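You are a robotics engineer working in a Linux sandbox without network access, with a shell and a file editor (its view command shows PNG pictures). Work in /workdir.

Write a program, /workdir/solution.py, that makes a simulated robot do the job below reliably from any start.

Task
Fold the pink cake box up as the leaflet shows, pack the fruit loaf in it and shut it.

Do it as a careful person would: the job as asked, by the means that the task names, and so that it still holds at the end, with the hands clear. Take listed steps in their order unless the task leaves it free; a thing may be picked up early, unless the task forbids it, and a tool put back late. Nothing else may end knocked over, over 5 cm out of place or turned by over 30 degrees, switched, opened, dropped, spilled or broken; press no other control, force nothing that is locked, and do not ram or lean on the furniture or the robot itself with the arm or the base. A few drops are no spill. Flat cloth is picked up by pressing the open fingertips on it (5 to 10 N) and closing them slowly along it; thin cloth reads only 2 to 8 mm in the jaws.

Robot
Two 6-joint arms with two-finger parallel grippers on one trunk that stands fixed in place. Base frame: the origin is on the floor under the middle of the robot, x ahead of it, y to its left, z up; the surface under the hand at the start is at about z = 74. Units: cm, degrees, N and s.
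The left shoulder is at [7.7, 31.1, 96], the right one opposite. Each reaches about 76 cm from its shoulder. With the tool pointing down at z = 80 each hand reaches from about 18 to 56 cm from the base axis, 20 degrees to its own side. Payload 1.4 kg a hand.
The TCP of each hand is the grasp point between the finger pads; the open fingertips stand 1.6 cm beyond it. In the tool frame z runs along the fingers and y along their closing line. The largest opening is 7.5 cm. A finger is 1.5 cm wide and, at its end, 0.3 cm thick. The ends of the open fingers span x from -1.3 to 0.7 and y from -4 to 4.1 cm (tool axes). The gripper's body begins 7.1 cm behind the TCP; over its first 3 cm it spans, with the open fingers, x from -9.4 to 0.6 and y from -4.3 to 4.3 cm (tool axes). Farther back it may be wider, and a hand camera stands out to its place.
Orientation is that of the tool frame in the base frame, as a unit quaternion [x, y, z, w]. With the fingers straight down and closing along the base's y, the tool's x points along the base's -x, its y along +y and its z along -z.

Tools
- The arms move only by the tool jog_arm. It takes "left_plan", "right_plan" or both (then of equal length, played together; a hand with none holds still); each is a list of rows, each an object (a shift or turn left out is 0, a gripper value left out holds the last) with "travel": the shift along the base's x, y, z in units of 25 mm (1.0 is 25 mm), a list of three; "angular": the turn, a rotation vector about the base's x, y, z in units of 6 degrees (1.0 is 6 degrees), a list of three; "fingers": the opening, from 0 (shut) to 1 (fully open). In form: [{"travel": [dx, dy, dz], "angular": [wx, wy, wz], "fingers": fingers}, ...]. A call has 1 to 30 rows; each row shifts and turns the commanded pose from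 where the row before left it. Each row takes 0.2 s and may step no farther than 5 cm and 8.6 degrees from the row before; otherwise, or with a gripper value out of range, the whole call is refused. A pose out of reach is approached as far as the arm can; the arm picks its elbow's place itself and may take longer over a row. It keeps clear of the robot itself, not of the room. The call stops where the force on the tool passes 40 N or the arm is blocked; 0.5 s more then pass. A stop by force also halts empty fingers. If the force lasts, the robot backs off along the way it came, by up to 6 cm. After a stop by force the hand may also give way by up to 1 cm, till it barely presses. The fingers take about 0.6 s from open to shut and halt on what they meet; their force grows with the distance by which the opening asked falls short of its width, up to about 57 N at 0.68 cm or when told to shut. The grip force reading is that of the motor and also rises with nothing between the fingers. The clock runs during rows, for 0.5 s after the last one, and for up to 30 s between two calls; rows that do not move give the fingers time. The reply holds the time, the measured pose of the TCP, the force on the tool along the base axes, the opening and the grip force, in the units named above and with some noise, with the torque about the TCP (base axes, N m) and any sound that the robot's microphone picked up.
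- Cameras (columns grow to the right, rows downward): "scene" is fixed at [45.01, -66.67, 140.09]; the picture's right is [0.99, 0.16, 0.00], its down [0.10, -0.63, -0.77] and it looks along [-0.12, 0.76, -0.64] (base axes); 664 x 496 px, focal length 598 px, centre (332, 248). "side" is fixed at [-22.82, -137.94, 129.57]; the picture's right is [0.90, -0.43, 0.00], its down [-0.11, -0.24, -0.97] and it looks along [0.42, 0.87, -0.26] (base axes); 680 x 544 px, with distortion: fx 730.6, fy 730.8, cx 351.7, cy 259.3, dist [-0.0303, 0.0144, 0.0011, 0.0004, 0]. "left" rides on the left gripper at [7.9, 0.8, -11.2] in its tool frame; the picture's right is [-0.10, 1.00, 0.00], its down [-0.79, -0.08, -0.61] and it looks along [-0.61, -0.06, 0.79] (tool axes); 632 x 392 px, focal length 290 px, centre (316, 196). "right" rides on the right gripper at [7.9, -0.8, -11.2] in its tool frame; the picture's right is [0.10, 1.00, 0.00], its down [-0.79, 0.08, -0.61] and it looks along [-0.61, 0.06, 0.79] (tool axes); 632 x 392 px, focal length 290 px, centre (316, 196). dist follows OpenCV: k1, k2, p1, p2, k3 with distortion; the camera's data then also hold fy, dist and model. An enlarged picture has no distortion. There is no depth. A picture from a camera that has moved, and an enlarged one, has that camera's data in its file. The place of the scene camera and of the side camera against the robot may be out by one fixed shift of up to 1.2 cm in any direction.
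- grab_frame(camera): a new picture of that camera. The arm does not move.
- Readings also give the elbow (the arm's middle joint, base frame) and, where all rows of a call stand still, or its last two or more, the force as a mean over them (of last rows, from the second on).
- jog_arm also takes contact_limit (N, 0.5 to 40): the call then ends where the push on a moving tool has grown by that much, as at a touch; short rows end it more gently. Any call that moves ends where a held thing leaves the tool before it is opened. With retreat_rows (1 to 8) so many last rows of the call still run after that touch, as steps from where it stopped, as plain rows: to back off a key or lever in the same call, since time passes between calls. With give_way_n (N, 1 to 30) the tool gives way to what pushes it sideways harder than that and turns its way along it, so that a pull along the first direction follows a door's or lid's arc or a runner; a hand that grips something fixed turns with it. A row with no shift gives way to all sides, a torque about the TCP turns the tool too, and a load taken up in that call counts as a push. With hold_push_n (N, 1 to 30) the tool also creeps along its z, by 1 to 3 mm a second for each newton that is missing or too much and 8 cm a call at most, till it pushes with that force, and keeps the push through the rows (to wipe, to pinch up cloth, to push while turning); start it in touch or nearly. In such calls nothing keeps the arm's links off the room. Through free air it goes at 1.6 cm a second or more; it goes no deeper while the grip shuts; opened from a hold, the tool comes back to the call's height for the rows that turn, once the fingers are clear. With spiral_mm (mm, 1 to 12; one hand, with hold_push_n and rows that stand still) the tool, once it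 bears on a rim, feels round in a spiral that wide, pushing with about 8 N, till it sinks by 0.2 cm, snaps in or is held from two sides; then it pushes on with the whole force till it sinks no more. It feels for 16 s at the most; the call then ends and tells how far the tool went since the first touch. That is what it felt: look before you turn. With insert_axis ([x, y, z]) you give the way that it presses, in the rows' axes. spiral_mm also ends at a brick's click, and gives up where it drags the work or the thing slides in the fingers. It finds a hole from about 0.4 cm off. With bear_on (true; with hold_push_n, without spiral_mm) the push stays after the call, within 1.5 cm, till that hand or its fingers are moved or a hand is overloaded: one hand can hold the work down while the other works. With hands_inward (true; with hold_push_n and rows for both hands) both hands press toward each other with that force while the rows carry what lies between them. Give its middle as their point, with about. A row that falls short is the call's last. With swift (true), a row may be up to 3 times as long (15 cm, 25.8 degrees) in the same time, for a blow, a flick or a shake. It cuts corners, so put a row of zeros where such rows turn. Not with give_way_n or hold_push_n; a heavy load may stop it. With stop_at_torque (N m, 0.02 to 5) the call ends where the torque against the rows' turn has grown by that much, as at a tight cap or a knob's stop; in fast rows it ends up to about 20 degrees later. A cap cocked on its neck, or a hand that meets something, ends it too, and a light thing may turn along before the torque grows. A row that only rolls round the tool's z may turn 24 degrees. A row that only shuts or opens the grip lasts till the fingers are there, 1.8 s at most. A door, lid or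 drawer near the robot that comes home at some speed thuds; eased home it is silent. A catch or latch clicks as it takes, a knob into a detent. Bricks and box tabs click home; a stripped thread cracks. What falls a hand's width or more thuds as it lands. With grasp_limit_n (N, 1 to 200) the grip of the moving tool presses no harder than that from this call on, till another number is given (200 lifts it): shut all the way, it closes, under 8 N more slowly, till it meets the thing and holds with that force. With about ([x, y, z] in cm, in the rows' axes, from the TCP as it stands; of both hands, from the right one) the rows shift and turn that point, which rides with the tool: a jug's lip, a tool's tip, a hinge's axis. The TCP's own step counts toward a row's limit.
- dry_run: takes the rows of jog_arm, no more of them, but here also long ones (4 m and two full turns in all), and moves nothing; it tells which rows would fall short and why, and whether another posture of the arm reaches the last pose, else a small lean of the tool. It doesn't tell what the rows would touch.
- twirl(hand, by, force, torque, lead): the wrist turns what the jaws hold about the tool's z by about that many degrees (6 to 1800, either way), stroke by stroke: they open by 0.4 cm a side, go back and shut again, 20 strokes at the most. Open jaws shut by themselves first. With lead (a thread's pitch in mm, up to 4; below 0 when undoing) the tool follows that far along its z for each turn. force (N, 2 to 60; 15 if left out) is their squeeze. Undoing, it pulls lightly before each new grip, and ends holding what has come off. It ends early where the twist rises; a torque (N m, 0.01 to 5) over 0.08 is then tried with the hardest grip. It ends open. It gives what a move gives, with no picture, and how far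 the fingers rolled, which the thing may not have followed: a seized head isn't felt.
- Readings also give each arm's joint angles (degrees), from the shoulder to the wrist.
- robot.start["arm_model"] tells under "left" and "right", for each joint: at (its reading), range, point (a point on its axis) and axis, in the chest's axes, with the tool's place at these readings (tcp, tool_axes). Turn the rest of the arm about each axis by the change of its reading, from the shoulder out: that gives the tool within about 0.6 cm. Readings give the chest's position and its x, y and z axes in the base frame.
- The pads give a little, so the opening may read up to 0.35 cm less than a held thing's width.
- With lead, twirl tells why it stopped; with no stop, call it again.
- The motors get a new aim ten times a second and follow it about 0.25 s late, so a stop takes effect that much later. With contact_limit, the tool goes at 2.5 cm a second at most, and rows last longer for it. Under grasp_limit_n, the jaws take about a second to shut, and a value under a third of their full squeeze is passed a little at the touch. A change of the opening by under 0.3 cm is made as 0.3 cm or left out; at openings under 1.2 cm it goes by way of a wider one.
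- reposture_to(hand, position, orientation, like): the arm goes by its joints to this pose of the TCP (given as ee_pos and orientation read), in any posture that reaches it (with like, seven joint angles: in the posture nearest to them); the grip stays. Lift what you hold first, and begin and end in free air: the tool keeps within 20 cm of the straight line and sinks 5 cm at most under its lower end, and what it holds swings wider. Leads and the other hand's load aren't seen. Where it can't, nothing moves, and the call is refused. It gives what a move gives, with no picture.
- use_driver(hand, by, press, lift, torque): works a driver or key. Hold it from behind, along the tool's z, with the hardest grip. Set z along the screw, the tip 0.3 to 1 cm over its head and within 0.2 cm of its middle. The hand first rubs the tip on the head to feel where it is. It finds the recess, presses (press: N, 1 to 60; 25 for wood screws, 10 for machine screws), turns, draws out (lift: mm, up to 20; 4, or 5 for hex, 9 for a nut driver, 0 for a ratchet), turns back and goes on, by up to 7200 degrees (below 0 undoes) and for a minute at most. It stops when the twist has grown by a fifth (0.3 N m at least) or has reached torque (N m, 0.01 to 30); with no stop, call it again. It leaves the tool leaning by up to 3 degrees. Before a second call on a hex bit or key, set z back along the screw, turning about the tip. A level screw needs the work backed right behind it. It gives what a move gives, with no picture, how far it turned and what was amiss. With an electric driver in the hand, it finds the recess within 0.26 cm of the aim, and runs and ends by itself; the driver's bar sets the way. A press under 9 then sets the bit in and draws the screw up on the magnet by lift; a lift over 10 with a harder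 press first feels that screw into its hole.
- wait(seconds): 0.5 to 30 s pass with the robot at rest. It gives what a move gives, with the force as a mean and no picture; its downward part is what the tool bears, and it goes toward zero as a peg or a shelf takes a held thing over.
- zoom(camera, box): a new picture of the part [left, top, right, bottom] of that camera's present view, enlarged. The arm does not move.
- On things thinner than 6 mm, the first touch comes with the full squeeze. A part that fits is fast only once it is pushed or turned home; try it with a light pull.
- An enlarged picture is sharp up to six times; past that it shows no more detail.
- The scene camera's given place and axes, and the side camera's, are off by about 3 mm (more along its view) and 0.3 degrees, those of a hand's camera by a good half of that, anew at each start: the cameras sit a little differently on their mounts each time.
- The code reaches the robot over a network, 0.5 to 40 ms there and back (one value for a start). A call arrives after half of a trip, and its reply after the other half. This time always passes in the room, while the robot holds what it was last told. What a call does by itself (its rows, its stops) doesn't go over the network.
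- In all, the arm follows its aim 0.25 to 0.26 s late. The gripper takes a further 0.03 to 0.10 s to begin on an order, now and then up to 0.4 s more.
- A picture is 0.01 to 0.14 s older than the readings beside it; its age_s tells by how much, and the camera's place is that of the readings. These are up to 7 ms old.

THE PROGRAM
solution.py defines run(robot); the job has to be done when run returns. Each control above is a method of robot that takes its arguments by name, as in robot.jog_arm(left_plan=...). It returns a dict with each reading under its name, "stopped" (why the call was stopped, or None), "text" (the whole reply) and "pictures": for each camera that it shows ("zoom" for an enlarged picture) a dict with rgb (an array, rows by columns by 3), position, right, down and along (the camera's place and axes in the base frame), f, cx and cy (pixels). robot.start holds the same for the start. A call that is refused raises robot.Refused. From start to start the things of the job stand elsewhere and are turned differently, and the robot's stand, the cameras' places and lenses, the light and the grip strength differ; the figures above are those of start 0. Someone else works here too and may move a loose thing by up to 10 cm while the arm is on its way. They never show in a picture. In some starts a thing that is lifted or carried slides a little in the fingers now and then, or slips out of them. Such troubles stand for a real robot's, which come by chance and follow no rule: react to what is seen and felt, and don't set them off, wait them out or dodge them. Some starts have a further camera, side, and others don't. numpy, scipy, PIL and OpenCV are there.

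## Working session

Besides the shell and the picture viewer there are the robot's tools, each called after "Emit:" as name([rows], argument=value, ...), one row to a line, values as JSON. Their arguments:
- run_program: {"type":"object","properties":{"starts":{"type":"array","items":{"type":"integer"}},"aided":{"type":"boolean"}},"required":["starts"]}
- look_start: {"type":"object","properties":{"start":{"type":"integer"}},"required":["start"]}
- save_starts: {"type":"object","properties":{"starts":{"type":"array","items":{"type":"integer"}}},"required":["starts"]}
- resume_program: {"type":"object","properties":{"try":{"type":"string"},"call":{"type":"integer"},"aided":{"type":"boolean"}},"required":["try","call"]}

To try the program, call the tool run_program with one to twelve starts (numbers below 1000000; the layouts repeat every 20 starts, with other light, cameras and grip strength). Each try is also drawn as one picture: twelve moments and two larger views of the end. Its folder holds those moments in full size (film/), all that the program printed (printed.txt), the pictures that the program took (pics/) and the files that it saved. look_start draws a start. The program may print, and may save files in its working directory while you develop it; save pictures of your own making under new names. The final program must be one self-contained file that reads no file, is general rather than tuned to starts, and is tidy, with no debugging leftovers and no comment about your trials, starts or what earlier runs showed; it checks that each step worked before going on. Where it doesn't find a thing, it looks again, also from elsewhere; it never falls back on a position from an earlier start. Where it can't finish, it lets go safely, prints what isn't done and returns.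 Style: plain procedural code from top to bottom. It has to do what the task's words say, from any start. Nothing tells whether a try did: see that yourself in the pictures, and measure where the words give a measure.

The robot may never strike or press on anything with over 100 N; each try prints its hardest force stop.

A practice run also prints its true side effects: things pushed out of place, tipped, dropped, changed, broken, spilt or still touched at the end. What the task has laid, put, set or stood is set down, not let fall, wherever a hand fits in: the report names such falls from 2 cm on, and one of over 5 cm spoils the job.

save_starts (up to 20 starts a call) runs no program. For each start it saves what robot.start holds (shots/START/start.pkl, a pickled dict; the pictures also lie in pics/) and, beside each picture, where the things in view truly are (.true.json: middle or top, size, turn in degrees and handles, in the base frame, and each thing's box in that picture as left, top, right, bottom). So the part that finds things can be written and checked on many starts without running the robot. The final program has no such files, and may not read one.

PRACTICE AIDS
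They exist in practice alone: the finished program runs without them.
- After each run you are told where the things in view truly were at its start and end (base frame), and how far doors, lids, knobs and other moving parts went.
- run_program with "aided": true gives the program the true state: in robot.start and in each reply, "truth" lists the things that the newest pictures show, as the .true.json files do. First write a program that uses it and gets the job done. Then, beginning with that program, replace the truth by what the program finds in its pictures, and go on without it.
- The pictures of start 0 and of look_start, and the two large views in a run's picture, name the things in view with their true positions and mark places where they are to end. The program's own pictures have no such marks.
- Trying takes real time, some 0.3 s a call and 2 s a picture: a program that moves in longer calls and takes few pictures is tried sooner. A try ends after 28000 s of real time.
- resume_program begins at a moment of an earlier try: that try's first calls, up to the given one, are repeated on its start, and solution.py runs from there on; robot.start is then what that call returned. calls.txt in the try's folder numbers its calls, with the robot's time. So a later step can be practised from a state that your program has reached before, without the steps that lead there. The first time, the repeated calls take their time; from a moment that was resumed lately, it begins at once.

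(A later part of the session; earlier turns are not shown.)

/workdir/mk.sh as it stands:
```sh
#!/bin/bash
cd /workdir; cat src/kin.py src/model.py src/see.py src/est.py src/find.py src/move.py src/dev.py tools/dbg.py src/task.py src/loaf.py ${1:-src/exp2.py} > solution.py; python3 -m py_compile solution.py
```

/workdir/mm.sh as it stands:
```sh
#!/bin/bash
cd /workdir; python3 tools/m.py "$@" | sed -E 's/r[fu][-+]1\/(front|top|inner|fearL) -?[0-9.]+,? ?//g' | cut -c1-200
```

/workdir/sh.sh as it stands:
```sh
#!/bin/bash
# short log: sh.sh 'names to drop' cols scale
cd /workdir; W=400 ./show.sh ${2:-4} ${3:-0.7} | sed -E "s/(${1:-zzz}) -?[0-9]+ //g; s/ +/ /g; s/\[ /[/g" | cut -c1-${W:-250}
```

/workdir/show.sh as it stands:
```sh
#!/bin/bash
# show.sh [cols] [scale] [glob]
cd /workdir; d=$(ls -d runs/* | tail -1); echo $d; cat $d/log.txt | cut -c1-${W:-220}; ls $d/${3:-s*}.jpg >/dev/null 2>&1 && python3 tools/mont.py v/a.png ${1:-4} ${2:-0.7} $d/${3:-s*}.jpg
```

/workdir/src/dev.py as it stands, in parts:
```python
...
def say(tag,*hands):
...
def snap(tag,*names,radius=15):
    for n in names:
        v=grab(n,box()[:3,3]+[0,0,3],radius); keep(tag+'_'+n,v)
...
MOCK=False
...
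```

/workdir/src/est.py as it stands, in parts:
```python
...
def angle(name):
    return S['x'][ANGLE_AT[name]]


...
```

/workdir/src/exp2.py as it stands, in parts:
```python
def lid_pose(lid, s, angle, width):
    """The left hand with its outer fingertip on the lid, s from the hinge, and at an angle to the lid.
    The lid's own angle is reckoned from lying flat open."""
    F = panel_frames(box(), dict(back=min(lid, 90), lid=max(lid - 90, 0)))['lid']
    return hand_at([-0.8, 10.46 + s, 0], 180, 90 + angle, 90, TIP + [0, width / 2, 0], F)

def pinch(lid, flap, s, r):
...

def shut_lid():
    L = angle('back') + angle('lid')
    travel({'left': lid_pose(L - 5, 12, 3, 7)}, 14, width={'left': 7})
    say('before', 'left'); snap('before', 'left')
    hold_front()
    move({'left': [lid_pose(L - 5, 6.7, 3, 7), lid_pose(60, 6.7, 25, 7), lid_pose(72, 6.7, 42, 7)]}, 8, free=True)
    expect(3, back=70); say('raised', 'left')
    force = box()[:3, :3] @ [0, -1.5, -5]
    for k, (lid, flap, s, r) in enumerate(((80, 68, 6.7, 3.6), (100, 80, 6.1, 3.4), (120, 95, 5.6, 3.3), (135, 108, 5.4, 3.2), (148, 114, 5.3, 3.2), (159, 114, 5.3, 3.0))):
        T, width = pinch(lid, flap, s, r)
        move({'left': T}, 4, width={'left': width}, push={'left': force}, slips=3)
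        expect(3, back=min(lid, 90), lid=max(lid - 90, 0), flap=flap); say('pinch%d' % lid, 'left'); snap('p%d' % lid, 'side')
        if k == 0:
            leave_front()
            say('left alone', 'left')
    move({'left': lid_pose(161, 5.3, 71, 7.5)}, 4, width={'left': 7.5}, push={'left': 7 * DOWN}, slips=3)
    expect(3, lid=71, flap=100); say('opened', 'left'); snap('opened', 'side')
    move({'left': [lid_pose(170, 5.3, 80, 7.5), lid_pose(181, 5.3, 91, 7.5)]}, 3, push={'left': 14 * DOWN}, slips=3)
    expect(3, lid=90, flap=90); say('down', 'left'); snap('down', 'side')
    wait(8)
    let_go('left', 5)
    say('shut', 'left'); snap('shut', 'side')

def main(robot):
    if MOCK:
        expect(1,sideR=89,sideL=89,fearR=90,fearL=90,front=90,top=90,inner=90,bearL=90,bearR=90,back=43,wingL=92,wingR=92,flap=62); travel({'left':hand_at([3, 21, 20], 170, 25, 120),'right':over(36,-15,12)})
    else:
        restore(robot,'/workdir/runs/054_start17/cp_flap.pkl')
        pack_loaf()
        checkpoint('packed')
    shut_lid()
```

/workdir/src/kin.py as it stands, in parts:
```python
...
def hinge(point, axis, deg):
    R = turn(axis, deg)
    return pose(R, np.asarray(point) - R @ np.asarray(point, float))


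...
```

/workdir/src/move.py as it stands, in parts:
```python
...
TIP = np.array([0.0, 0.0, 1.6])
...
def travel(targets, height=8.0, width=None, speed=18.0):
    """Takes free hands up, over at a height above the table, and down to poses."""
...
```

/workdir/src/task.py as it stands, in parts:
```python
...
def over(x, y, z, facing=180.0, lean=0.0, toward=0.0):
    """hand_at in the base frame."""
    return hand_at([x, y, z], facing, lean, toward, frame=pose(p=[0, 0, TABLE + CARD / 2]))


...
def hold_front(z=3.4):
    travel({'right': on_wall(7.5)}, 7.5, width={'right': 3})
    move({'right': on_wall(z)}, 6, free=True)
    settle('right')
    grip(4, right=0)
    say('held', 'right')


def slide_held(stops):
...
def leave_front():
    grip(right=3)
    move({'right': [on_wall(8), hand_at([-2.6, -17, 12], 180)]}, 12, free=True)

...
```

```bash
cd /workdir; cat src/kin.py src/see.py tools/mock.py tools/m.py tools/opt.py tools/base.py
```

```text
import numpy as np
from scipy.spatial.transform import Rotation as Rot

HANDS = ('left', 'right')
JOINTS = [0, 1, 3, 4, 5, 6]


def pose(R=None, p=None):
    T = np.eye(4)
    if R is not None:
        T[:3, :3] = R
    if p is not None:
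        T[:3, 3] = p
    return T


def turn(axis, deg):
    a = np.asarray(axis, float)
    a = a / np.linalg.norm(a)
    K = np.array([[0, -a[2], a[1]], [a[2], 0, -a[0]], [-a[1], a[0], 0]])
    t = np.radians(deg)
    return np.eye(3) + np.sin(t) * K + (1 - np.cos(t)) * K @ K


def hinge(point, axis, deg):
    R = turn(axis, deg)
    return pose(R, np.asarray(point) - R @ np.asarray(point, float))


def rotvec(R):
    return Rot.from_matrix(R).as_rotvec(degrees=True)


def read_pose(r, hand):
    return pose(Rot.from_quat(r[hand + '_orientation']).as_matrix(), r[hand + '_ee_pos'])


def read_joints(r, hand):
    return np.array(r[hand + '_joint angles'], float)[JOINTS]


def load_arm(start, hand):
    m = start['arm_model'][hand]
    C = np.array(start['chest axes'], float).T
    o = np.array(start['chest position'], float)
    U, _, Vt = np.linalg.svd(C @ np.array(m['tool_axes'], float).T)
    axes = np.array(m['axis'], float)[JOINTS] @ C.T
    return {'at': np.array(m['at'])[JOINTS], 'range': np.array(m['range'])[JOINTS],
            'point': np.array(m['point'])[JOINTS] @ C.T + o,
            'axis': axes / np.linalg.norm(axes, axis=1)[:, None],
            'tool': pose(U @ Vt, C @ np.array(m['tcp']) + o)}


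def forward(arm, q, jac=False):
    T = np.eye(4)
    pts, axs = [], []
    for p, a, d in zip(arm['point'], arm['axis'], q - arm['at']):
        pts.append(T[:3, :3] @ p + T[:3, 3])
        axs.append(T[:3, :3] @ a)
        T = T @ hinge(p, a, d)
    T = T @ arm['tool']
    if not jac:
        return T
    axs = np.array(axs)
    return T, np.vstack([np.radians(np.cross(axs, T[:3, 3] - np.array(pts))).T, axs.T]), np.array(pts)


def inverse(arm, T, q):
    q = np.array(q, float)
    for _ in range(40):
        F, J, _ = forward(arm, q, True)
        e = np.r_[T[:3, 3] - F[:3, 3], rotvec(T[:3, :3] @ F[:3, :3].T)]
        if np.abs(e).max() < 1e-3:
            break
        step = np.linalg.solve(J.T @ J + 1e-4 * np.eye(6), J.T @ e)
        q += step * min(1, 20 / np.abs(step).max())
    return q, np.abs(e).max()
def make_view(pic, C=None):
    """A picture with its colour maps: 'pink' is red minus green after white balance."""
    rgb = pic['rgb'].astype(np.float32)
    soft = cv2.GaussianBlur(rgb, (0, 0), 1.2) + 4
    a, b = np.log(soft[..., 0] / soft[..., 1]), np.log(soft[..., 2] / soft[..., 1])
    grey = (soft[..., 1] > 60) & (a < 0.17)
    a0, b0 = (np.median(a[grey]), np.median(b[grey])) if grey.mean() > 0.03 else (0.05, -0.03)
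    a, b = a - a0, b - b0
    pink = cv2.GaussianBlur(rgb[..., 0] * np.float32(np.exp(-a0)) - rgb[..., 1], (0, 0), 0.8)
    mask = (a > 0.15) & (b > -0.02) & (pink > 14)
    return {'pic': pic, 'C': camera_pose(pic) if C is None else C, 'pink': pink, 'mask': mask,
            'grey': cv2.GaussianBlur(rgb.mean(2), (0, 0), 0.8), 'crust': (a > 0.35) & (b < -0.2),
            'dark': soft.max(2) < 75, 'hidden': np.zeros(mask.shape, bool)}


def inside(poly, Q, margin):
    """Which points lie in a (nearly convex) outline, by at least the margin."""
    hull = cv2.convexHull(poly.astype(np.float32))[:, 0]
    e = np.roll(hull, -1, 0) - hull
    n = np.c_[e[:, 1], -e[:, 0]] / np.linalg.norm(e, axis=1)[:, None]
    return (Q @ n.T - (hull * n).sum(1)).max(-1) < -margin


def covered(F, eye, X, own, margin=-0.1):
    """Which points are hidden from the eye by another panel."""
    out = np.zeros(len(X), bool)
    for name, T in F.items():
        if name == own:
            continue
        e = (eye - T[:3, 3]) @ T[:3, :3]
        Q = (X - T[:3, 3]) @ T[:3, :3]
        far = Q[:, 2] * np.sign(e[2]) < 0
        if far.any():
            t = e[2] / (e[2] - Q[far, 2])
            out[far] |= inside(PANELS[name]['poly'], e[:2] + t[:, None] * (Q[far, :2] - e[:2]), margin)
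    return out


def visible_outline(view, F):
    """Outline points that the view should show: panel index, place on the panel, pixel, outward normal in the picture."""
    eye, (h, w) = view['C'][:3, 3], view['mask'].shape
    rows = []
    for k, (name, S) in enumerate(SAMPLES.items()):
        T = F[name]
        e = (eye - T[:3, 3]) @ T[:3, :3]
        L = np.c_[S[:, :2], np.full(len(S), np.sign(e[2]) * CARD / 2)]
        X = apply(T, L)
        keep = (S[:, 4] > 0) & (np.abs(e[2]) > 0.15 * np.linalg.norm(e - L, axis=1)) & ((X - eye) @ view['C'][:3, 2] > 3)
        keep[keep] = ~covered(F, eye, X[keep], name)
        L, X, N = L[keep], X[keep], np.c_[S[keep, 2:4], np.zeros(keep.sum())] @ T[:3, :3].T
        u = project(view['pic'], view['C'], X)
        t = project(view['pic'], view['C'], X + 0.05 * np.cross(T[:3, 2], N)) - u
        n = np.c_[t[:, 1], -t[:, 0]] / np.linalg.norm(t, axis=1)[:, None]
        n *= np.sign(((project(view['pic'], view['C'], X + 0.05 * N) - u) * n).sum(1))[:, None]
        rows.append(np.c_[np.full(len(L), k), L, u, n])
    R = np.vstack(rows)
    R = R[(R[:, 4] > 3) & (R[:, 4] < w - 4) & (R[:, 5] > 3) & (R[:, 5] < h - 4)]
    return R[~view['hidden'][R[:, 5].astype(int), R[:, 4].astype(int)]]


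def profiles(image, u, n, offsets, border=cv2.BORDER_REPLICATE):
    P = (u[:, None] + offsets[None, :, None] * n[:, None]).astype(np.float32)
    return cv2.remap(image, P[..., 0], P[..., 1], cv2.INTER_LINEAR, borderMode=border)


def match_outline(view, F, reach):
    """For each outline point the nearest place along its normal where the pink ends."""
    R = visible_outline(view, F)
    if not len(R):
        return R, np.zeros((0, 2)), np.zeros(0, bool)
    u, n = R[:, 4:6], R[:, 6:8]
    t = np.c_[-n[:, 1], n[:, 0]]
    d = np.arange(-reach - 3.0, reach + 3.01, 0.5)
    P = sum(profiles(view['pink'], u + s * t, n, d) for s in (-1.5, 0, 1.5)) / 3
    M = profiles(view['mask'].astype(np.float32), u, n, d)
    H = profiles(view['hidden'].astype(np.float32), u, n, d)
    drop = P[:, 3:-9] - P[:, 9:-3]
    edge = np.where((M[:, :-12] > 0.5) & (H[:, 6:-6] < 0.5) & (drop > 0.3 * P[:, 3:-9]) & (drop > 8), drop, 0)
    peak = np.zeros_like(edge)
    peak[:, 1:-1] = np.where((drop[:, 1:-1] >= drop[:, :-2]) & (drop[:, 1:-1] > drop[:, 2:]), edge[:, 1:-1], 0)
    d = d[6:-6]
    j = np.argmax(np.minimum(peak, 25) / (1 + (2 * d / reach) ** 2), 1).clip(1, len(d) - 2)
    i = np.arange(len(R))
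    l, c, r = drop[i, j - 1], drop[i, j], drop[i, j + 1]
    shift = d[j] + 0.25 * ((l - r) / np.minimum(l - 2 * c + r, -1e-3)).clip(-1, 1)
    return R, u + shift[:, None] * n, peak[i, j] > 0


def descends(name, root):
    return name is not None and (name == root or descends(PANELS[name]['parent'], root))


MOVED_BY = {n: np.array([descends(m, n) for m in PANELS]) for n in CREASES}


def render(view, F, shrink=1):
    h, w = view['mask'].shape
    out = np.zeros((h // shrink, w // shrink), np.uint8)
    for name, T in F.items():
        poly = PANELS[name]['poly']
        u = (project(view['pic'], view['C'], apply(T, np.c_[poly, np.zeros(len(poly))])) + 0.5) / shrink - 0.5
        cv2.fillPoly(out, [np.round(u.clip(-1e4, 1e4) * 8).astype(np.int32)], 1, shift=3)
    return out
# offline kinematic stand-in: exec after tools/base.py and task files
from scipy.spatial import ConvexHull
def boxpts(x,y,z): return np.array([(a,b,c) for a in x for b in y for c in z],float)
def hand_parts(h,w):
    P={}
    for s in (1,-1):
        lev=lambda z,x0,t: boxpts([x0,0.6],[s*w/2,s*(w/2+t)],[z])
        P['f%+d'%s]=np.vstack([lev(1.6,-0.85,0.3),lev(-2.4,-5.6,1.5)])
        P['u%+d'%s]=np.vstack([lev(-2.4,-5.6,1.5),lev(-3.7,-9.4,2.0),lev(-6.3,-9.4,2.3)])
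    P['rail']=boxpts([-9.4,0.8],[-4.4,4.4],[-8.6,-6.3])
    a=np.arange(8)*np.pi/4
    P['cyl']=np.array([(-4.4+3.1*np.cos(t),3.1*np.sin(t),z) for t in a for z in (-8.6,-17)])
    P['plug']=boxpts([-9.6,-6],[-1.5,1.5],[-12,-8.6])
    y=0.8 if h=='left' else -0.8
    P['boom']=boxpts([-1.5,8],[min(0,y)-0.5,max(0,y)+0.5],[-13,-12]); P['cam']=boxpts([7.2,10.4],[y-1.3,y+1.3],[-14,-10.7])
    return P
def solid(V,step=0.7):
    H=ConvexHull(V); E={tuple(sorted((s[i],s[j]))) for s in H.simplices for i,j in((0,1),(1,2),(0,2))}
    pts=np.vstack([np.linspace(V[i],V[j],int(np.linalg.norm(V[i]-V[j])/step)+2) for i,j in E])
    return np.unique(H.equations.round(5),axis=0),pts
_c={}
def hand_solids(h,w):
    k=(h,round(w*2)/2)
    if k not in _c: _c[k]={n:solid(V) for n,V in hand_parts(*k).items()}
    return _c[k]
PS={n:solid(np.array([(x,y,z) for x,y in p['poly'] for z in (-.14,.14)]),0.5) for n,p in PANELS.items()}
def gap(A,TA,B,TB):
    T=np.linalg.inv(TB)@TA; P=apply(T,A[1]); d=(P@B[0][:,:3].T+B[0][:,3]).max(1).min()
    if d>4: return d
    P=apply(np.linalg.inv(T),B[1]); return min(d,(P@A[0][:,:3].T+A[0][:,3]).max(1).min())
def caps(h,q):
    T,_,p=forward(S['arm'][h],q,True); wr=apply(T,[-4.4,0,-17])
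    return {'upper':(p[1],p[2],4.0),'fore':(p[2],p[3],4.0),'wrist':(p[3],p[4],3.8),'neck':(p[4],wr,3.5)}
M={'tag':'','rep':{},'t':0,'frames':[],'every':2}
def note(k,v,what):
    r=M['rep'].setdefault(M['tag'],{})
    if k not in r or v<r[k][0]: r[k]=(v,what)
def check(q,w,c=''):
    T={h:forward(S['arm'][h],q[h]) for h in HANDS}; H={h:hand_solids(h,w[h]) for h in HANDS}
    W={h:np.vstack([apply(T[h],s[1]) for s in H[h].values()]) for h in HANDS}
    C={h:{n:(np.linspace(a,b,12),r) for n,(a,b,r) in caps(h,q[h]).items()} for h in HANDS}
    if np.linalg.norm(T['left'][:3,3]-T['right'][:3,3])<34:
        note(c+'hands',*min((gap(a,T['left'],b,T['right']),m+'/'+n) for m,a in H['left'].items() for n,b in H['right'].items()))
    for h,o in (HANDS,HANDS[::-1]):
        for n,(P,r) in C[h].items():
            note(c+'arms',np.linalg.norm(P[:,None]-W[o][None,::3],axis=2).min()-r,h[0]+n+'/hand')
            for m,(Q,r2) in C[o].items(): note(c+'arms',np.linalg.norm(P[:,None]-Q[None],axis=2).min()-r-r2,h[0]+n+'/'+m)
        A=np.vstack([W[h]]+[P-[r,0,0] for n,(P,r) in C[h].items() if n in('wrist','neck')])
        note(c+'ped',np.maximum(A[:,0]-16,np.maximum(A[:,2]-88,82-A[:,2])).min(),h[0])
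        if not c: note('table',*min((apply(T[h],s[1])[:,2].min()-74,h[0]+n) for n,s in H[h].items() if n[0]!='f'))
def mock_follow(goals,widths=None,strains=None,free=False,rest=1,**o):
    n=len(next(iter(goals.values()))); widths=widths or {}
    for i in range(n):
        for h in goals:
            q=S['goal'][h]=np.array(goals[h][i]); c=q+(strains[h][i] if strains else 0); rg=S['arm'][h]['range']
            room=np.minimum(c-rg[:,0],rg[:,1]-c); note('limit',room.min(),h[0]+'j%d'%(room.argmin()+1))
            if h in widths: S['width'][h]=widths[h][i]
            S['command'][h]=c
        if i%M['every']==0 or i==n-1:
            check(S['goal'],S['width'])
            if any(np.abs(S['command'][h]-S['goal'][h]).max()>1 for h in HANDS): check(S['command'],S['width'],'C')
    M['t']+=0.2*(n+rest)+0.5
    for h in goals: set_reading(h)
def set_reading(h):
    T=forward(S['arm'][h],S['goal'][h]); r=S['reading']
    r[h+'_ee_pos']=T[:3,3]; r[h+'_orientation']=Rot.from_matrix(T[:3,:3]).as_quat(); r[h+'_width']=S['width'][h]
    j=np.zeros(7); j[JOINTS]=S['goal'][h]; r[h+'_joint angles']=j
def touching(margin=0.3):
    out=[]
    for h in HANDS:
        T=forward(S['arm'][h],S['goal'][h])
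        for n,F in frames().items():
            d,m=min((gap(a,T,PS[n],F),m) for m,a in hand_solids(h,S['width'][h]).items())
            if d<margin: out.append('%s%s/%s %.1f'%(h[0],m,n,d))
    return out
def picture(name,views=((25,-60),(10,0),(89,-90)),size=420,span=44):
    ims=[]
    for el,az in views:
        e=turn([0,0,1],az)@turn([0,1,0],-el); R=box()[:3,:3]@e; c=box()[:3,3]+[0,0,8]
        pr=lambda P:np.int32(np.c_[(P-c)@R[:,1],-(P-c)@R[:,2]]*size/span+size/2)
        im=np.full((size,size,3),255,np.uint8); items=[]
        for n,F in frames().items():
            P=apply(F,np.c_[PANELS[n]['poly'],np.zeros(len(PANELS[n]['poly']))]); items.append((P,(200,170,255)))
        for h,col in zip(HANDS,((200,140,100),(110,180,110))):
            T=forward(S['arm'][h],S['goal'][h]); items+=[(apply(T,V),col) for V in hand_parts(h,S['width'][h]).values()]
            for a,b,r in caps(h,S['goal'][h]).values(): cv2.line(im,*map(tuple,pr(np.array([a,b]))),(225,225,225),int(2*r*size/span))
        for P,col in sorted(items,key=lambda i:(i[0]@R[:,0]).mean()):
            u=cv2.convexHull(pr(P)); o=im.copy(); cv2.fillPoly(o,[u],col); im=cv2.addWeighted(o,.7,im,.3,0); cv2.polylines(im,[u],True,(40,40,40))
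        ims.append(im)
    im=np.hstack(ims); cv2.putText(im,name,(5,15),0,.5,(0,0,0)); M['frames'].append(im); cv2.imwrite('/workdir/v/m.png',np.vstack(M['frames']))
def mock_start(x,y,yaw,n=17):
    st=pickle.load(open('/workdir/shots/%d/start.pkl'%n,'rb'))
    class R: start=st
    start_estimate(); start_motion(R); S['clicks']=2; S['reading']=dict(st); S['x'][:3]=x,y,yaw
def mock_grip(rest=3,**w):
    for h in HANDS:
        if h in w: S['width'][h]=w[h]; set_reading(h)
def mock_say(tag,*a,**k):
    r=M['rep'].pop(M['tag'],{})
    lim={'Chands':4,'Carms':5,'Cped':2.5,'hands':3.5,'arms':5,'ped':3,'table':1,'limit':6}
    print('%-12s t%.0f'%(tag,M['t']),' '.join('%s %.1f %s;'%(k,*v) for k,v in r.items() if v[0]<lim[k]),'|',', '.join(touching()))
    if tag in M.get('draw',()): picture(tag)
follow=mock_follow; grip=mock_grip; say=mock_say
def wait(s): M['t']+=s
def settle(*a,**k): pass
def look(*a,**k): return []
def snap(*a,**k): pass
def checkpoint(*a): pass
def sync(*a,**k): pass
MOCK=True
S_clicks=2
def keep(*a,**k): pass
exec(open('/workdir/tools/base.py').read())
import os
exec(open('/workdir/src/task.py').read()); exec(open('/workdir/src/find.py').read()); exec(open('/workdir/src/loaf.py').read()); exec(open('/workdir/tools/mock.py').read()); exec(open('/workdir/src/exp2.py').read())
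M['draw']=os.environ.get('D','').split(',')
mock_start(*[float(a) for a in sys.argv[1:4]] or (37,0,-90))
main(None)
exec(open('/workdir/tools/base.py').read())
exec(open('/workdir/src/task.py').read()); exec(open('/workdir/src/find.py').read()); exec(open('/workdir/src/loaf.py').read()); exec(open('/workdir/tools/mock.py').read())
def holder_score(h,T,force,work,skip=('base',),w=0):
    """work: list of (q_true,q_cmd,width,angles) of the other hand"""
    q=posture(h,T)
    if q is None: return -9,'reach'
    c=q+strain(h,q,force,TIP); rg=S['arm'][h]['range']; o=other(h)
    out=[((np.minimum(c-rg[:,0],rg[:,1]-c)-[0,0,6,0,0,0]).min()/2.5,'limit')]
    up=posture(h,raised(T,8))
    if up is None: return -8,'reach up'
    out.append((up[2]/12,'elbow'))
    M['tag']='o'; M['rep'].pop('o',None)
    for qt,qc,wo,ang in work:
        check({h:q,o:qt},{h:w,o:wo}); check({h:c,o:qc},{h:w,o:wo},'C')
        for n,F in panel_frames(box(),ang).items():
            if n not in skip: out.append((3*min(gap(a,T,PS[n],F) for m,a in hand_solids(h,w).items()),n))
    out+=[(v[0],k+v[1]) for k,v in M['rep']['o'].items() if k!='table']
    return min(out)
def search(f,x0,sd,n=150,seed=0):
    rng=np.random.default_rng(seed); x=np.array(x0,float); b=f(x); sd=np.array(sd,float)
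    for i in range(n):
        y=x+sd*rng.normal(size=len(x))*(1-0.8*i/n); v=f(y)
        if v[0]>b[0]: x,b=y,v
    return x,b
def work(h,T,w,ang,force=np.zeros(3),ref=TIP):
    q=posture(h,T); return (q,q+strain(h,q,np.array(force,float),ref),w,ang)
def st(h,T,w=0,F=(0,0,0),ref=TIP,skip=()):
    q=posture(h,T)
    return None if q is None else (q,q+strain(h,q,np.array(F,float),ref),w,T,skip)
def score(states,verbose=False):
    """states: list of (left st, right st, angles); margin over limits"""
    out=[]; M['tag']='o'; M['rep'].pop('o',None); miss=sum((l is None)+(r is None) for l,r,_ in states)
    if miss: return -10-miss,'reach '+str([i for i,(l,r,_) in enumerate(states) if l is None or r is None])
    for l,r,ang in states:
        check({'left':l[0],'right':r[0]},{'left':l[2],'right':r[2]})
        if np.abs(l[0]-l[1]).max()+np.abs(r[0]-r[1]).max()>0.5: check({'left':l[1],'right':r[1]},{'left':l[2],'right':r[2]},'C')
        for h,s in zip(HANDS,(l,r)):
            rg=S['arm'][h]['range']; room=np.minimum(s[1]-rg[:,0],rg[:,1]-s[1])-[0,0,8,0,0,0]
            out.append(((room.min()-6)/4,h[0]+'j%d'%(room.argmin()+1)))
            if ang is not None:
                for n,F in panel_frames(box(),ang).items():
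                    if n not in s[4]: out.append((min(gap(a,s[3],PS[n],F) for m,a in hand_solids(h,s[2]).items())*2-0.6,h[0]+n))
    lim={'Chands':3.5,'Carms':5,'Cped':2.5,'hands':3.5,'arms':5,'ped':3,'table':1}
    out+=[(v[0]-lim[k],k+' '+v[1]) for k,v in M['rep']['o'].items()]
    if verbose:
        d={}
        for v,k in sorted(out): d.setdefault(k,round(float(v),1))
        print(list(d.items())[:7])
    return min(out)
TRAY=dict(sideR=89,sideL=89,fearR=90,fearL=90,front=90,top=90,inner=90)
WALL=('front','top','inner','fearL','fearR','base')
import sys,pickle,json,glob,time
for f in ('src/kin.py','src/model.py','src/see.py','src/est.py','src/move.py','src/dev.py','tools/dbg.py'): exec(open('/workdir/'+f).read())
sys.path.insert(0,'/workdir/tools');from mont import mont
```

View /workdir/start0/pics/000_scene.png

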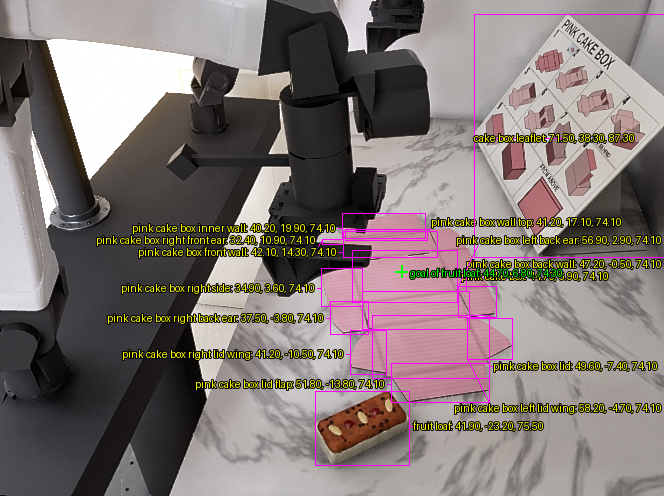

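```bash
cd /workdir; sed -i 's/hand_at(\[-2.6, -17, 12\], 180)/hand_at([-2.6, -23, 12], 180)/' src/task.py; for p in "39 -3 -30" "39 -3 -42" "41 -3 -36"; do echo "== $p"; ./mm.sh $p 2>&1 | tail -16; done
```

```text
== 39 -3 -30
Traceback (most recent call last):
  File "/workdir/tools/m.py", line 6, in <module>
    main(None)
    ~~~~^^^^^^
  File "<string>", line 37, in main
  File "<string>", line 181, in travel
Failed: the left hand does not reach [52.1 14.4 95.5]
== 39 -3 -42
Traceback (most recent call last):
  File "/workdir/tools/m.py", line 6, in <module>
    main(None)
    ~~~~^^^^^^
  File "<string>", line 37, in main
  File "<string>", line 181, in travel
Failed: the left hand does not reach [55.4 11.3 95.5]
== 41 -3 -36
Traceback (most recent call last):
  File "/workdir/tools/m.py", line 6, in <module>
    main(None)
    ~~~~^^^^^^
  File "<string>", line 37, in main
  File "<string>", line 181, in travel
Failed: the left hand does not reach [55.8 12.9 95.5]
```

```bash
cd /workdir; python3 - <<'E'
s=open('src/exp2.py').read()
s=s.replace("""    L = angle('back') + angle('lid')
    travel({'left': lid_pose(L - 5, 12, 3, 7)}, 14, width={'left': 7})
    say('before', 'left'); snap('before', 'left')
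    hold_front()
""","""    L = angle('back') + angle('lid')
    hold_front()
    slide_held([CLOSE])
    travel({'left': lid_pose(L - 5, 12, 3, 7)}, 14, width={'left': 7})
    say('before', 'left'); snap('before', 'left')
""")
s=s.replace("def shut_lid():","CLOSE=(36,-4,-32)\ndef shut_lid():")
s=s.replace("    if MOCK:\n","    if MOCK:\n        globals()['CLOSE']=eval(os.environ.get('C','CLOSE'))\n")
open('src/exp2.py','w').write(s)
E
for c in "(36,-4,-32)" "(34,-4,-40)" "(36,-2,-25)"; do echo "== $c"; C=$c ./mm.sh 39 -3.4 -14 2>&1 | tail -16; done
```

```text
== (36,-4,-32)
Traceback (most recent call last):
  File "/workdir/tools/m.py", line 6, in <module>
    main(None)
    ~~~~^^^^^^
  File "<string>", line 45, in main
  File "<string>", line 17, in shut_lid
  File "<string>", line 181, in travel
Failed: the left hand does not reach [45.  11.8 88.9]
held         t8  | 
== (34,-4,-40)
Traceback (most recent call last):
  File "/workdir/tools/m.py", line 6, in <module>
    main(None)
    ~~~~^^^^^^
  File "<string>", line 45, in main
  File "<string>", line 17, in shut_lid
  File "<string>", line 181, in travel
Failed: the left hand does not reach [45.1 10.4 88.9]
held         t8  | 
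== (36,-2,-25)
Traceback (most recent call last):
  File "/workdir/tools/m.py", line 6, in <module>
    main(None)
    ~~~~^^^^^^
  File "<string>", line 45, in main
  File "<string>", line 17, in shut_lid
  File "<string>", line 181, in travel
Failed: the left hand does not reach [43.  14.8 88.9]
held         t8  | 
```

```bash
cd /workdir; python3 - <<'E'
s=open('src/exp2.py').read()
s=s.replace("TIP + [0, width / 2, 0], F)\n","TIP + [0, width / 2, 0], F) @ hinge(TIP + [0.6, 0, 0], [0, 1, 0], -PITCH)\n")
s=s.replace("CLOSE=(36,-4,-32)","PITCH=15\nCLOSE=(36,-4,-32)")
s=s.replace("    if MOCK:\n","    if MOCK:\n        globals()['PITCH']=eval(os.environ.get('P','PITCH'))\n")
open('src/exp2.py','w').write(s)
E
for c in "(38,-4,-15)" "(36,-4,-25)" ; do for p in 12 22; do echo "== $c $p"; P=$p C=$c ./mm.sh 39 -3.4 -14 2>&1 | grep -v '^ ' | tail -16; done; done
```

```text
== (38,-4,-15) 12
Traceback (most recent call last):
Failed: the left hand does not reach [36.3 -5.9 82.2]
held         t8  | 
before       t13  | 
raised       t15  | lf+1/lid -0.1, 
pinch80      t16  | lf+1/lid 0.0, lf-1/flap 0.0, 
left alone   t19  | lf+1/lid 0.0, lf-1/flap 0.0
pinch100     t21  | lf+1/lid 0.1, lf-1/flap 0.1
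pinch120     t23  | lf+1/lid 0.0, lf-1/flap 0.0
pinch135     t24  | lf+1/lid 0.0, lf-1/flap 0.0
pinch148     t25  | lf+1/lid -0.1, lf-1/flap -0.1
== (38,-4,-15) 22
held         t8  | 
before       t14  | 
raised       t16  | lf+1/lid -0.1, 
pinch80      t17  | lf+1/lid 0.0, lf-1/flap 0.0, 
left alone   t20  | lf+1/lid 0.0, lf-1/flap 0.0
pinch100     t22  | lf+1/lid 0.1, lf-1/flap 0.1
pinch120     t23  | lf+1/lid 0.0, lf-1/flap 0.0
pinch135     t25  | lf+1/lid 0.0, lf-1/flap 0.0
pinch148     t26  | lf+1/lid -0.1, lf-1/flap -0.1
pinch159     t27 arms 3.3 lwrist/hand; Carms 2.7 lwrist/hand; | lf+1/lid -0.0, lf-1/flap -0.1
opened       t29 arms 4.6 lwrist/hand; Carms 4.0 lwrist/hand; | lf+1/lid -0.0
down         t30  | lf+1/lid -0.1
shut         t41  | 
== (36,-4,-25) 12
held         t8  | 
before       t13  | 
raised       t15 arms 4.9 rwrist/hand; | lf+1/lid -0.1, 
pinch80      t16 arms 4.6 rwrist/hand; | lf+1/lid 0.0, lf-1/flap 0.0, 
left alone   t19  | lf+1/lid 0.0, lf-1/flap 0.0
pinch100     t21  | lf+1/lid 0.1, lf-1/flap 0.1
pinch120     t23  | lf+1/lid 0.0, lf-1/flap 0.0
pinch135     t24  | lf+1/lid 0.0, lf-1/flap 0.0
pinch148     t25  | lf+1/lid -0.1, lf-1/flap -0.1
pinch159     t26 arms 3.6 lwrist/wrist; Carms 3.1 lwrist/hand; | lf+1/lid -0.0, lf-1/flap -0.1
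opened       t28 arms 4.4 lwrist/wrist; Carms 4.4 lwrist/hand; | lf+1/lid -0.0
down         t30  | lf+1/lid -0.1
shut         t40  | 
== (36,-4,-25) 22
held         t8  | 
before       t13  | 
raised       t15  | lf+1/lid -0.1, 
pinch80      t16 arms 4.8 rwrist/hand; | lf+1/lid 0.0, lf-1/flap 0.0, 
left alone   t19  | lf+1/lid 0.0, lf-1/flap 0.0
pinch100     t21  | lf+1/lid 0.1, lf-1/flap 0.1
pinch120     t23  | lf+1/lid 0.0, lf-1/flap 0.0
pinch135     t24  | lf+1/lid 0.0, lf-1/flap 0.0
pinch148     t25  | lf+1/lid -0.1, lf-1/flap -0.1
pinch159     t26 arms 3.8 lwrist/hand; ped 2.5 l; Carms 3.2 lwrist/hand; Cped 1.9 l; | lf+1/lid -0.0, lf-1/flap -0.1
opened       t28 ped 2.8 l; Carms 4.5 lwrist/hand; Cped 2.0 l; | lf+1/lid 0.0
down         t30 Cped 1.7 l; | lf+1/lid -0.1
shut         t40 Cped 2.1 l; | 
```

```bash
cd /workdir; python3 - <<'E'
s=open('src/exp2.py').read()
s=s.replace("PITCH=15\nCLOSE=(36,-4,-32)","PITCH=20\nCLOSE=(38.5,-4,-16)")
s=s.replace("            leave_front()\n","            leave_front()\n            travel({'right': over(36, -32, 14)}, 12)\n")
open('src/exp2.py','w').write(s)
E
./mm.sh 39 -3.4 -14 2>&1 | grep -v '^ ' | tail -16; ./mk.sh
```

```text
held         t8  | 
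before       t13  | 
raised       t16  | lf+1/lid -0.1, 
pinch80      t17  | lf+1/lid 0.0, lf-1/flap 0.0, 
left alone   t22  | lf+1/lid 0.0, lf-1/flap 0.0
pinch100     t24  | lf+1/lid 0.1, lf-1/flap 0.1
pinch120     t25  | lf+1/lid 0.0, lf-1/flap 0.0
pinch135     t27  | lf+1/lid 0.0, lf-1/flap 0.0
pinch148     t28  | lf+1/lid -0.1, lf-1/flap -0.1
pinch159     t29  | lf+1/lid -0.0, lf-1/flap -0.1
opened       t31  | lf+1/lid -0.0
down         t32  | lf+1/lid -0.1
shut         t43  | 
```

Emit:
resume_program(try="054_start17", call=285, aided=true)

```text
start 17: the program ran to its end; ended at 588 s after 40 calls; force stops 0; side effects: cake box lid is still touched; cake box flap is still touched; picture: runs/055_start17/film.png
truly, at the start (base frame, cm): pink cake box middle [37.4, 1.9, 74.1], turned -100.0 degrees; fruit loaf middle [40.1, -21.6, 75.5], turned -105.0 degrees; pink cake box inside top [37.5, 1.9, 74.3], turned -100.0 degrees; pink cake box right side middle [35.6, -8.2, 74.1], turned to -0.0 degrees (shut 90.0, open 0.0); pink cake box right back ear middle [43.2, -9.6, 74.1], turned to 0.0 degrees (shut 90.0, open 0.0); pink cake box right front ear middle [27.9, -6.8, 74.1], turned to -0.0 degrees (shut 90.0, open 0.0); pink cake box right lid wing middle [50.9, -9.6, 74.1], turned to 0.0 degrees (shut 90.0, open 0.0); cake box leaflet middle [65.9, 44.6, 87.3], turned -92.0 degrees; pink cake box back wall middle [45.1, 0.5, 74.1], turned to -0.0 degrees (shut 90.0, open 0.0); pink cake box front wall middle [29.7, 3.3, 74.1], turned to -0.0 degrees (shut 90.0, open 0.0); pink cake box lid middle [52.3, -0.7, 74.1], turned to -0.0 degrees (shut 90.0, open 0.0); pink cake box wall top middle [26.7, 3.8, 74.1], turned to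 -0.0 degrees (shut 90.0, open 0.0); pink cake box inner wall middle [23.8, 4.4, 74.1], turned to -0.0 degrees (shut 90.0, open 0.0); pink cake box lid flap middle [59.0, -1.9, 74.1], turned to -0.0 degrees (shut 90.0, open 0.0); pink cake box left front ear middle [31.6, 13.4, 74.1], turned to -0.0 degrees (shut 90.0, open 0.0); pink cake box left side middle [39.2, 12.1, 74.1], turned to -0.0 degrees (shut 90.0, open 0.0)
truly, at the end (base frame, cm): pink cake box middle [38.0, -7.1, 74.1], turned -12.0 degrees; fruit loaf middle [38.4, -6.0, 75.8], turned 167.0 degrees; pink cake box inside top [38.1, -6.9, 74.3], turned -12.0 degrees; pink cake box lid flap middle [40.4, 3.6, 87.9], turned to 88.7 degrees (shut 90.0, open 0.0); pink cake box lid middle [40.2, 2.8, 82.8], turned to -9.5 degrees (shut 90.0, open 0.0); pink cake box wall top middle [37.0, -11.8, 79.5], turned to 88.6 degrees (shut 90.0, open 0.0); pink cake box left lid wing middle [32.9, 2.9, 84.0], turned to 91.9 degrees (shut 90.0, open 0.0); pink cake box left front ear middle [32.4, -10.8, 76.8], turned to 89.6 degrees (shut 90.0, open 0.0); pink cake box inner wall middle [37.1, -11.5, 76.8], turned to 90.6 degrees (shut 90.0, open 0.0); pink cake box front wall middle [36.9, -12.2, 76.8], turned to 89.5 degrees (shut 90.0, open 0.0); pink cake box right lid wing middle [46.8, -0.1, 84.0], turned to 92.9 degrees (shut 90.0, open 0.0); pink cake box left side middle [30.5, -5.5, 76.8], turned to 89.4 degrees (shut 90.0, open 0.0); pink cake box left back ear middle [34.3, -1.8, 76.8], turned to 98.6 degrees (shut 90.0, open 0.0); pink cake box back wall middle [39.4, -0.9, 76.6], turned to 64.7 degrees (shut 90.0, open 0.0); pink cake box right side middle [45.5, -8.7, 76.8], turned to 89.4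 degrees (shut 90.0, open 0.0); pink cake box right back ear middle [43.7, -3.5, 76.8], turned to 92.5 degrees (shut 90.0, open 0.0)
truly, parts that move: pink cake box right side turns from 90 (shut) to 0 (open) degrees: -0 at the start, -0 to 89.4 on the way, 89.4 at the end; pink cake box right back ear turns from 90 (shut) to 0 (open) degrees: 0 at the start, 0 to 94.9 on the way, 92.5 at the end; pink cake box right front ear turns from 90 (shut) to 0 (open) degrees: -0 at the start, -0 to 89.8 on the way, 89.6 at the end; pink cake box right lid wing turns from 90 (shut) to 0 (open) degrees: 0 at the start, 0 to 93 on the way, 92.9 at the end; pink cake box back wall turns from 90 (shut) to 0 (open) degrees: -0 at the start, -0 to 88.4 on the way, 64.7 at the end; pink cake box front wall turns from 90 (shut) to 0 (open) degrees: -0 at the start, -0 to 90.4 on the way, 89.5 at the end; pink cake box lid turns from 90 (shut) to 0 (open) degrees: -0 at the start, -30.5 to 3.8 on the way, -9.5 at the end; pink cake box wall top turns from 90 (shut) to 0 (open) degrees: -0 at the start, -0 to 90.8 on the way, 88.6 at the end
```

```bash
cd /workdir; ./sh.sh 'fear.|side.|front|top|inner' 4 0.6
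```

```text
runs/055_start17
loaf (49.87779998779297, -25.062091827392578, 0.818754255771637, 1.6356740951538082) [([50.2, -25.0, 75.5], -180.0)]
loaf held t553 back 43 bearL 102 bearR 95 flap 62 lid 1 wingL 92 wingR 93 | box [39.0, -3.4, 74.2] -14.0 tilt 0 | loaf [50.3, -25.2, 75.5] -179.0 tilt 0 | r tip [15.36 -18.66 0.78] off [0.05 -0.12 -0.02] rot 0.4 F [-6.85 -3.09 0.8 ] w 4.42
5.1
loaf over t560 back 43 bearL 102 bearR 95 flap 62 lid 1 wingL 92 wingR 93 | box [39.0, -3.4, 74.2] -14.0 tilt 0 | loaf [39.2, -3.3, 82.0] 165.0 tilt 1 | r tip [-0.54 0.06 7.49] off [0.06 -0.14 -0.31] rot 0.4 F [5.55 6.16 -1.6 ] w 4.42
loaf down t562 back 43 bearL 102 bearR 95 flap 62 lid 1 wingL 92 wingR 93 | box [39.0, -3.4, 74.1] -14.0 tilt 0 | loaf [39.2, -3.3, 75.8] 165.0 tilt 0 | r tip [-0.63 -0. 1.2 ] off [-0.03 -0.2 -0. ] rot 0.7 F [0.48 0.12 3.5 ] w 4.42
loaf free t564 back 43 bearL 102 bearR 92 flap 62 lid 1 wingL 92 wingR 93 | box [39.0, -3.4, 74.1] -14.0 tilt 0 | loaf [39.2, -3.3, 75.8] 165.0 tilt 0 | r tip [-0.49 0.2 1.06] off [0.11 -0. -0.14] rot 0.4 F [0.58 1.39 1.4 ] w 5.73
loaf in t566 back 43 bearL 102 bearR 92 flap 62 lid 1 wingL 92 wingR 93 | box [39.0, -3.4, 74.1] -14.0 tilt 0 | loaf [39.2, -3.3, 75.8] 165.0 tilt 0 | r tip [-0.6 0.07 8.63] off [0. -0.13 -0.37] rot 0.9 F [-0.92 -0.44 -2.6 ] w 5.73
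CHECKPOINT packed call 307
held t574 back 43 bearL 102 bearR 92 flap 62 wingL 92 wingR 93 | box [39.0, -3.3, 74.2] -15.0 tilt 0 | r tip [-2.73 -4.78 3.42] off [-0.13 -0.03 0.02] rot 0.2 F [0.32 -1.26 0.1 ] w 0.88
before t581 back 43 bearL 102 bearR 92 flap 62 wingL 92 wingR 93 | box [38.4, -3.9, 74.2] -16.0 tilt 0 | l tip [-0.94 16.96 13.43] off [-0.11 0.14 -0.43] rot 0.1 F [0.41 1.47 2.2 ] w 7.02
raised t584 back 70 bearL 102 bearR 92 flap 62 lid 2 wingL 92 wingR 93 | box [38.4, -3.9, 74.2] -16.0 tilt 0 | l tip [-0.83 7.55 14.18] off [0. 0.13 -0.47] rot 0.8 F [3.93 1.54 -2. ] w 7.02
pinch80 t585 back 88 bearL 102 bearR 92 flap 81 lid -30 wingL 92 wingR 93 | box [38.2, -4.8, 74.2] -16.0 tilt 0 | l tip [-0.74 6.97 13.38] off [0.09 0.77 -1. ] rot 2.1 F [0.24 5.69 7.9 ] w 5.46
 NOTE 325 stopped in row 4 (left hand): the held thing left the tool; the commanded pose is now the measured one
 "solution.py", line 1300, in main
 shut_lid()
 ~~~~~~~~^^
 File "solution.py", line 1280, in shut_lid
 leave_front()
 ~~~~~~~~~~~^^
 File "solution.py", line 1174, in leave_front
 move({'right': [on_wall(8), hand_at([-2.6, -23, 12], 180)]}, 12, free=True)
 ~~~~^^^^^^^^^^^^^^^^^^^^^^^^^^^^^^^^^^^^^^^^^^^^^^^^^^^^^^^^^^^^^^^^^^^^^^^
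 File "solution.py", line 613, in move
 follow(goals, widths, strains, **options)
 ~~~~~~^^^^^^^^^^^^^^^^^^^^^^^^^^^^^^^^^^^
 File "solution.py", line 582, in follow
 send(commands, widths, **options)
 ~~~~^^^^^^^^^^^^^^^^^^^^^^^^^^^^^
 File "solution.py", line 744, in send
 _send(commands,widths,*a,**o)
 ~~~~~^^^^^^^^^^^^^^^^^^^^^^^^
 File "solution.py", line 561, in send
 raise Failed(trouble)
<run_path>.Failed: stopped in row 4 (left hand): the held thing left the tool; the commanded pose is now the measured one
```

View /workdir/v/a.png

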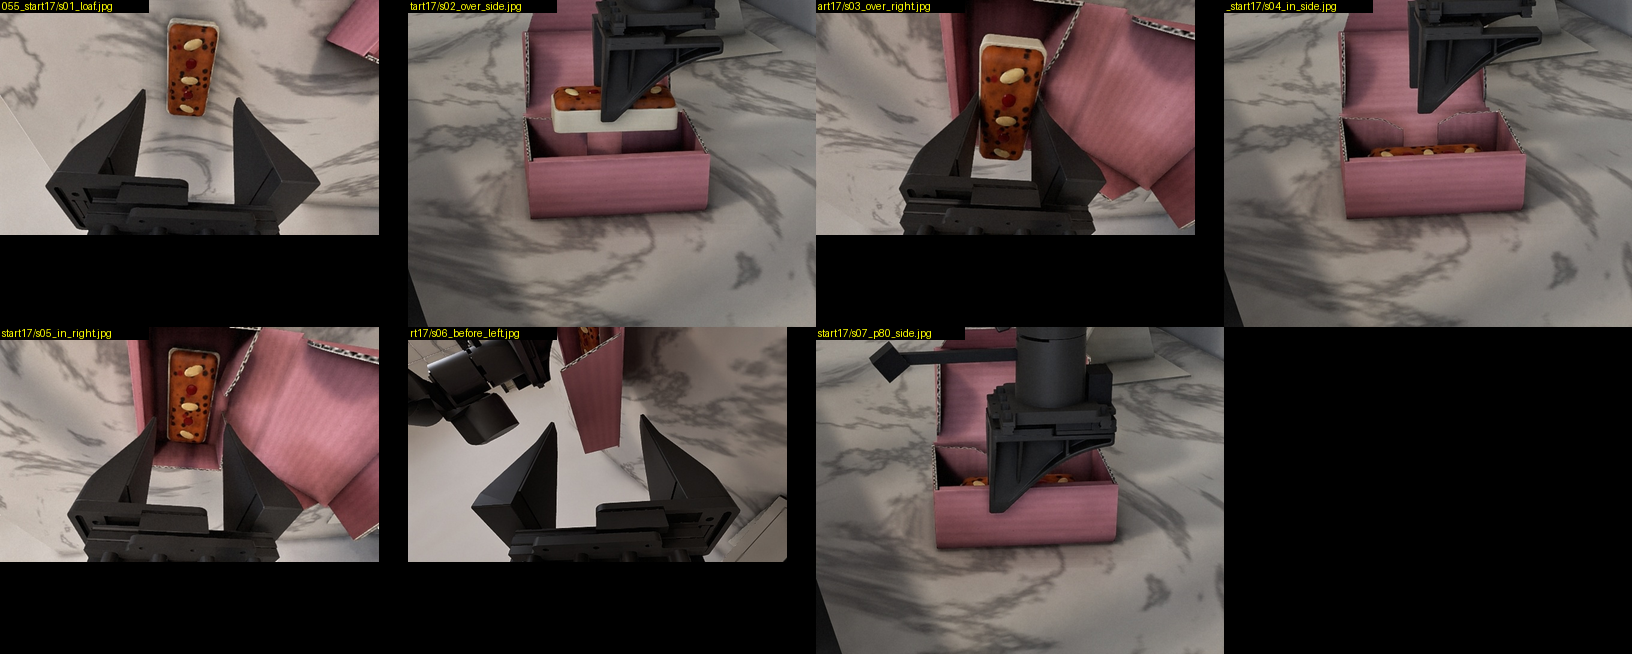

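```bash
cd /workdir
grep -l "slip stop" runs/*/log.txt | tail -5; grep -h "left the tool" runs/05[0-4]*/log.txt runs/04[4-9]*/log.txt | sort | uniq -c | sort -rn | head; tail -5 runs/055_start17/calls.txt | cut -c1-300
```

```text
runs/038_start17/log.txt
runs/042_start17/log.txt
runs/043_start17/log.txt
runs/044_start17/log.txt
runs/048_start17/log.txt
      1   NOTE 165 stopped in row 2 (right hand): the held thing left the tool; the commanded pose is now the measured one
      1   NOTE 160 stopped in row 2 (right hand): the held thing left the tool; the commanded pose is now the measured one
      1   NOTE 158 stopped in row 4 (right hand): the held thing left the tool; the commanded pose is now the measured one
321 583.6 s jog_arm
322 584.7 s jog_arm
323 584.8 s zoom
324 586.1 s jog_arm
325 587.9 s jog_arm
```

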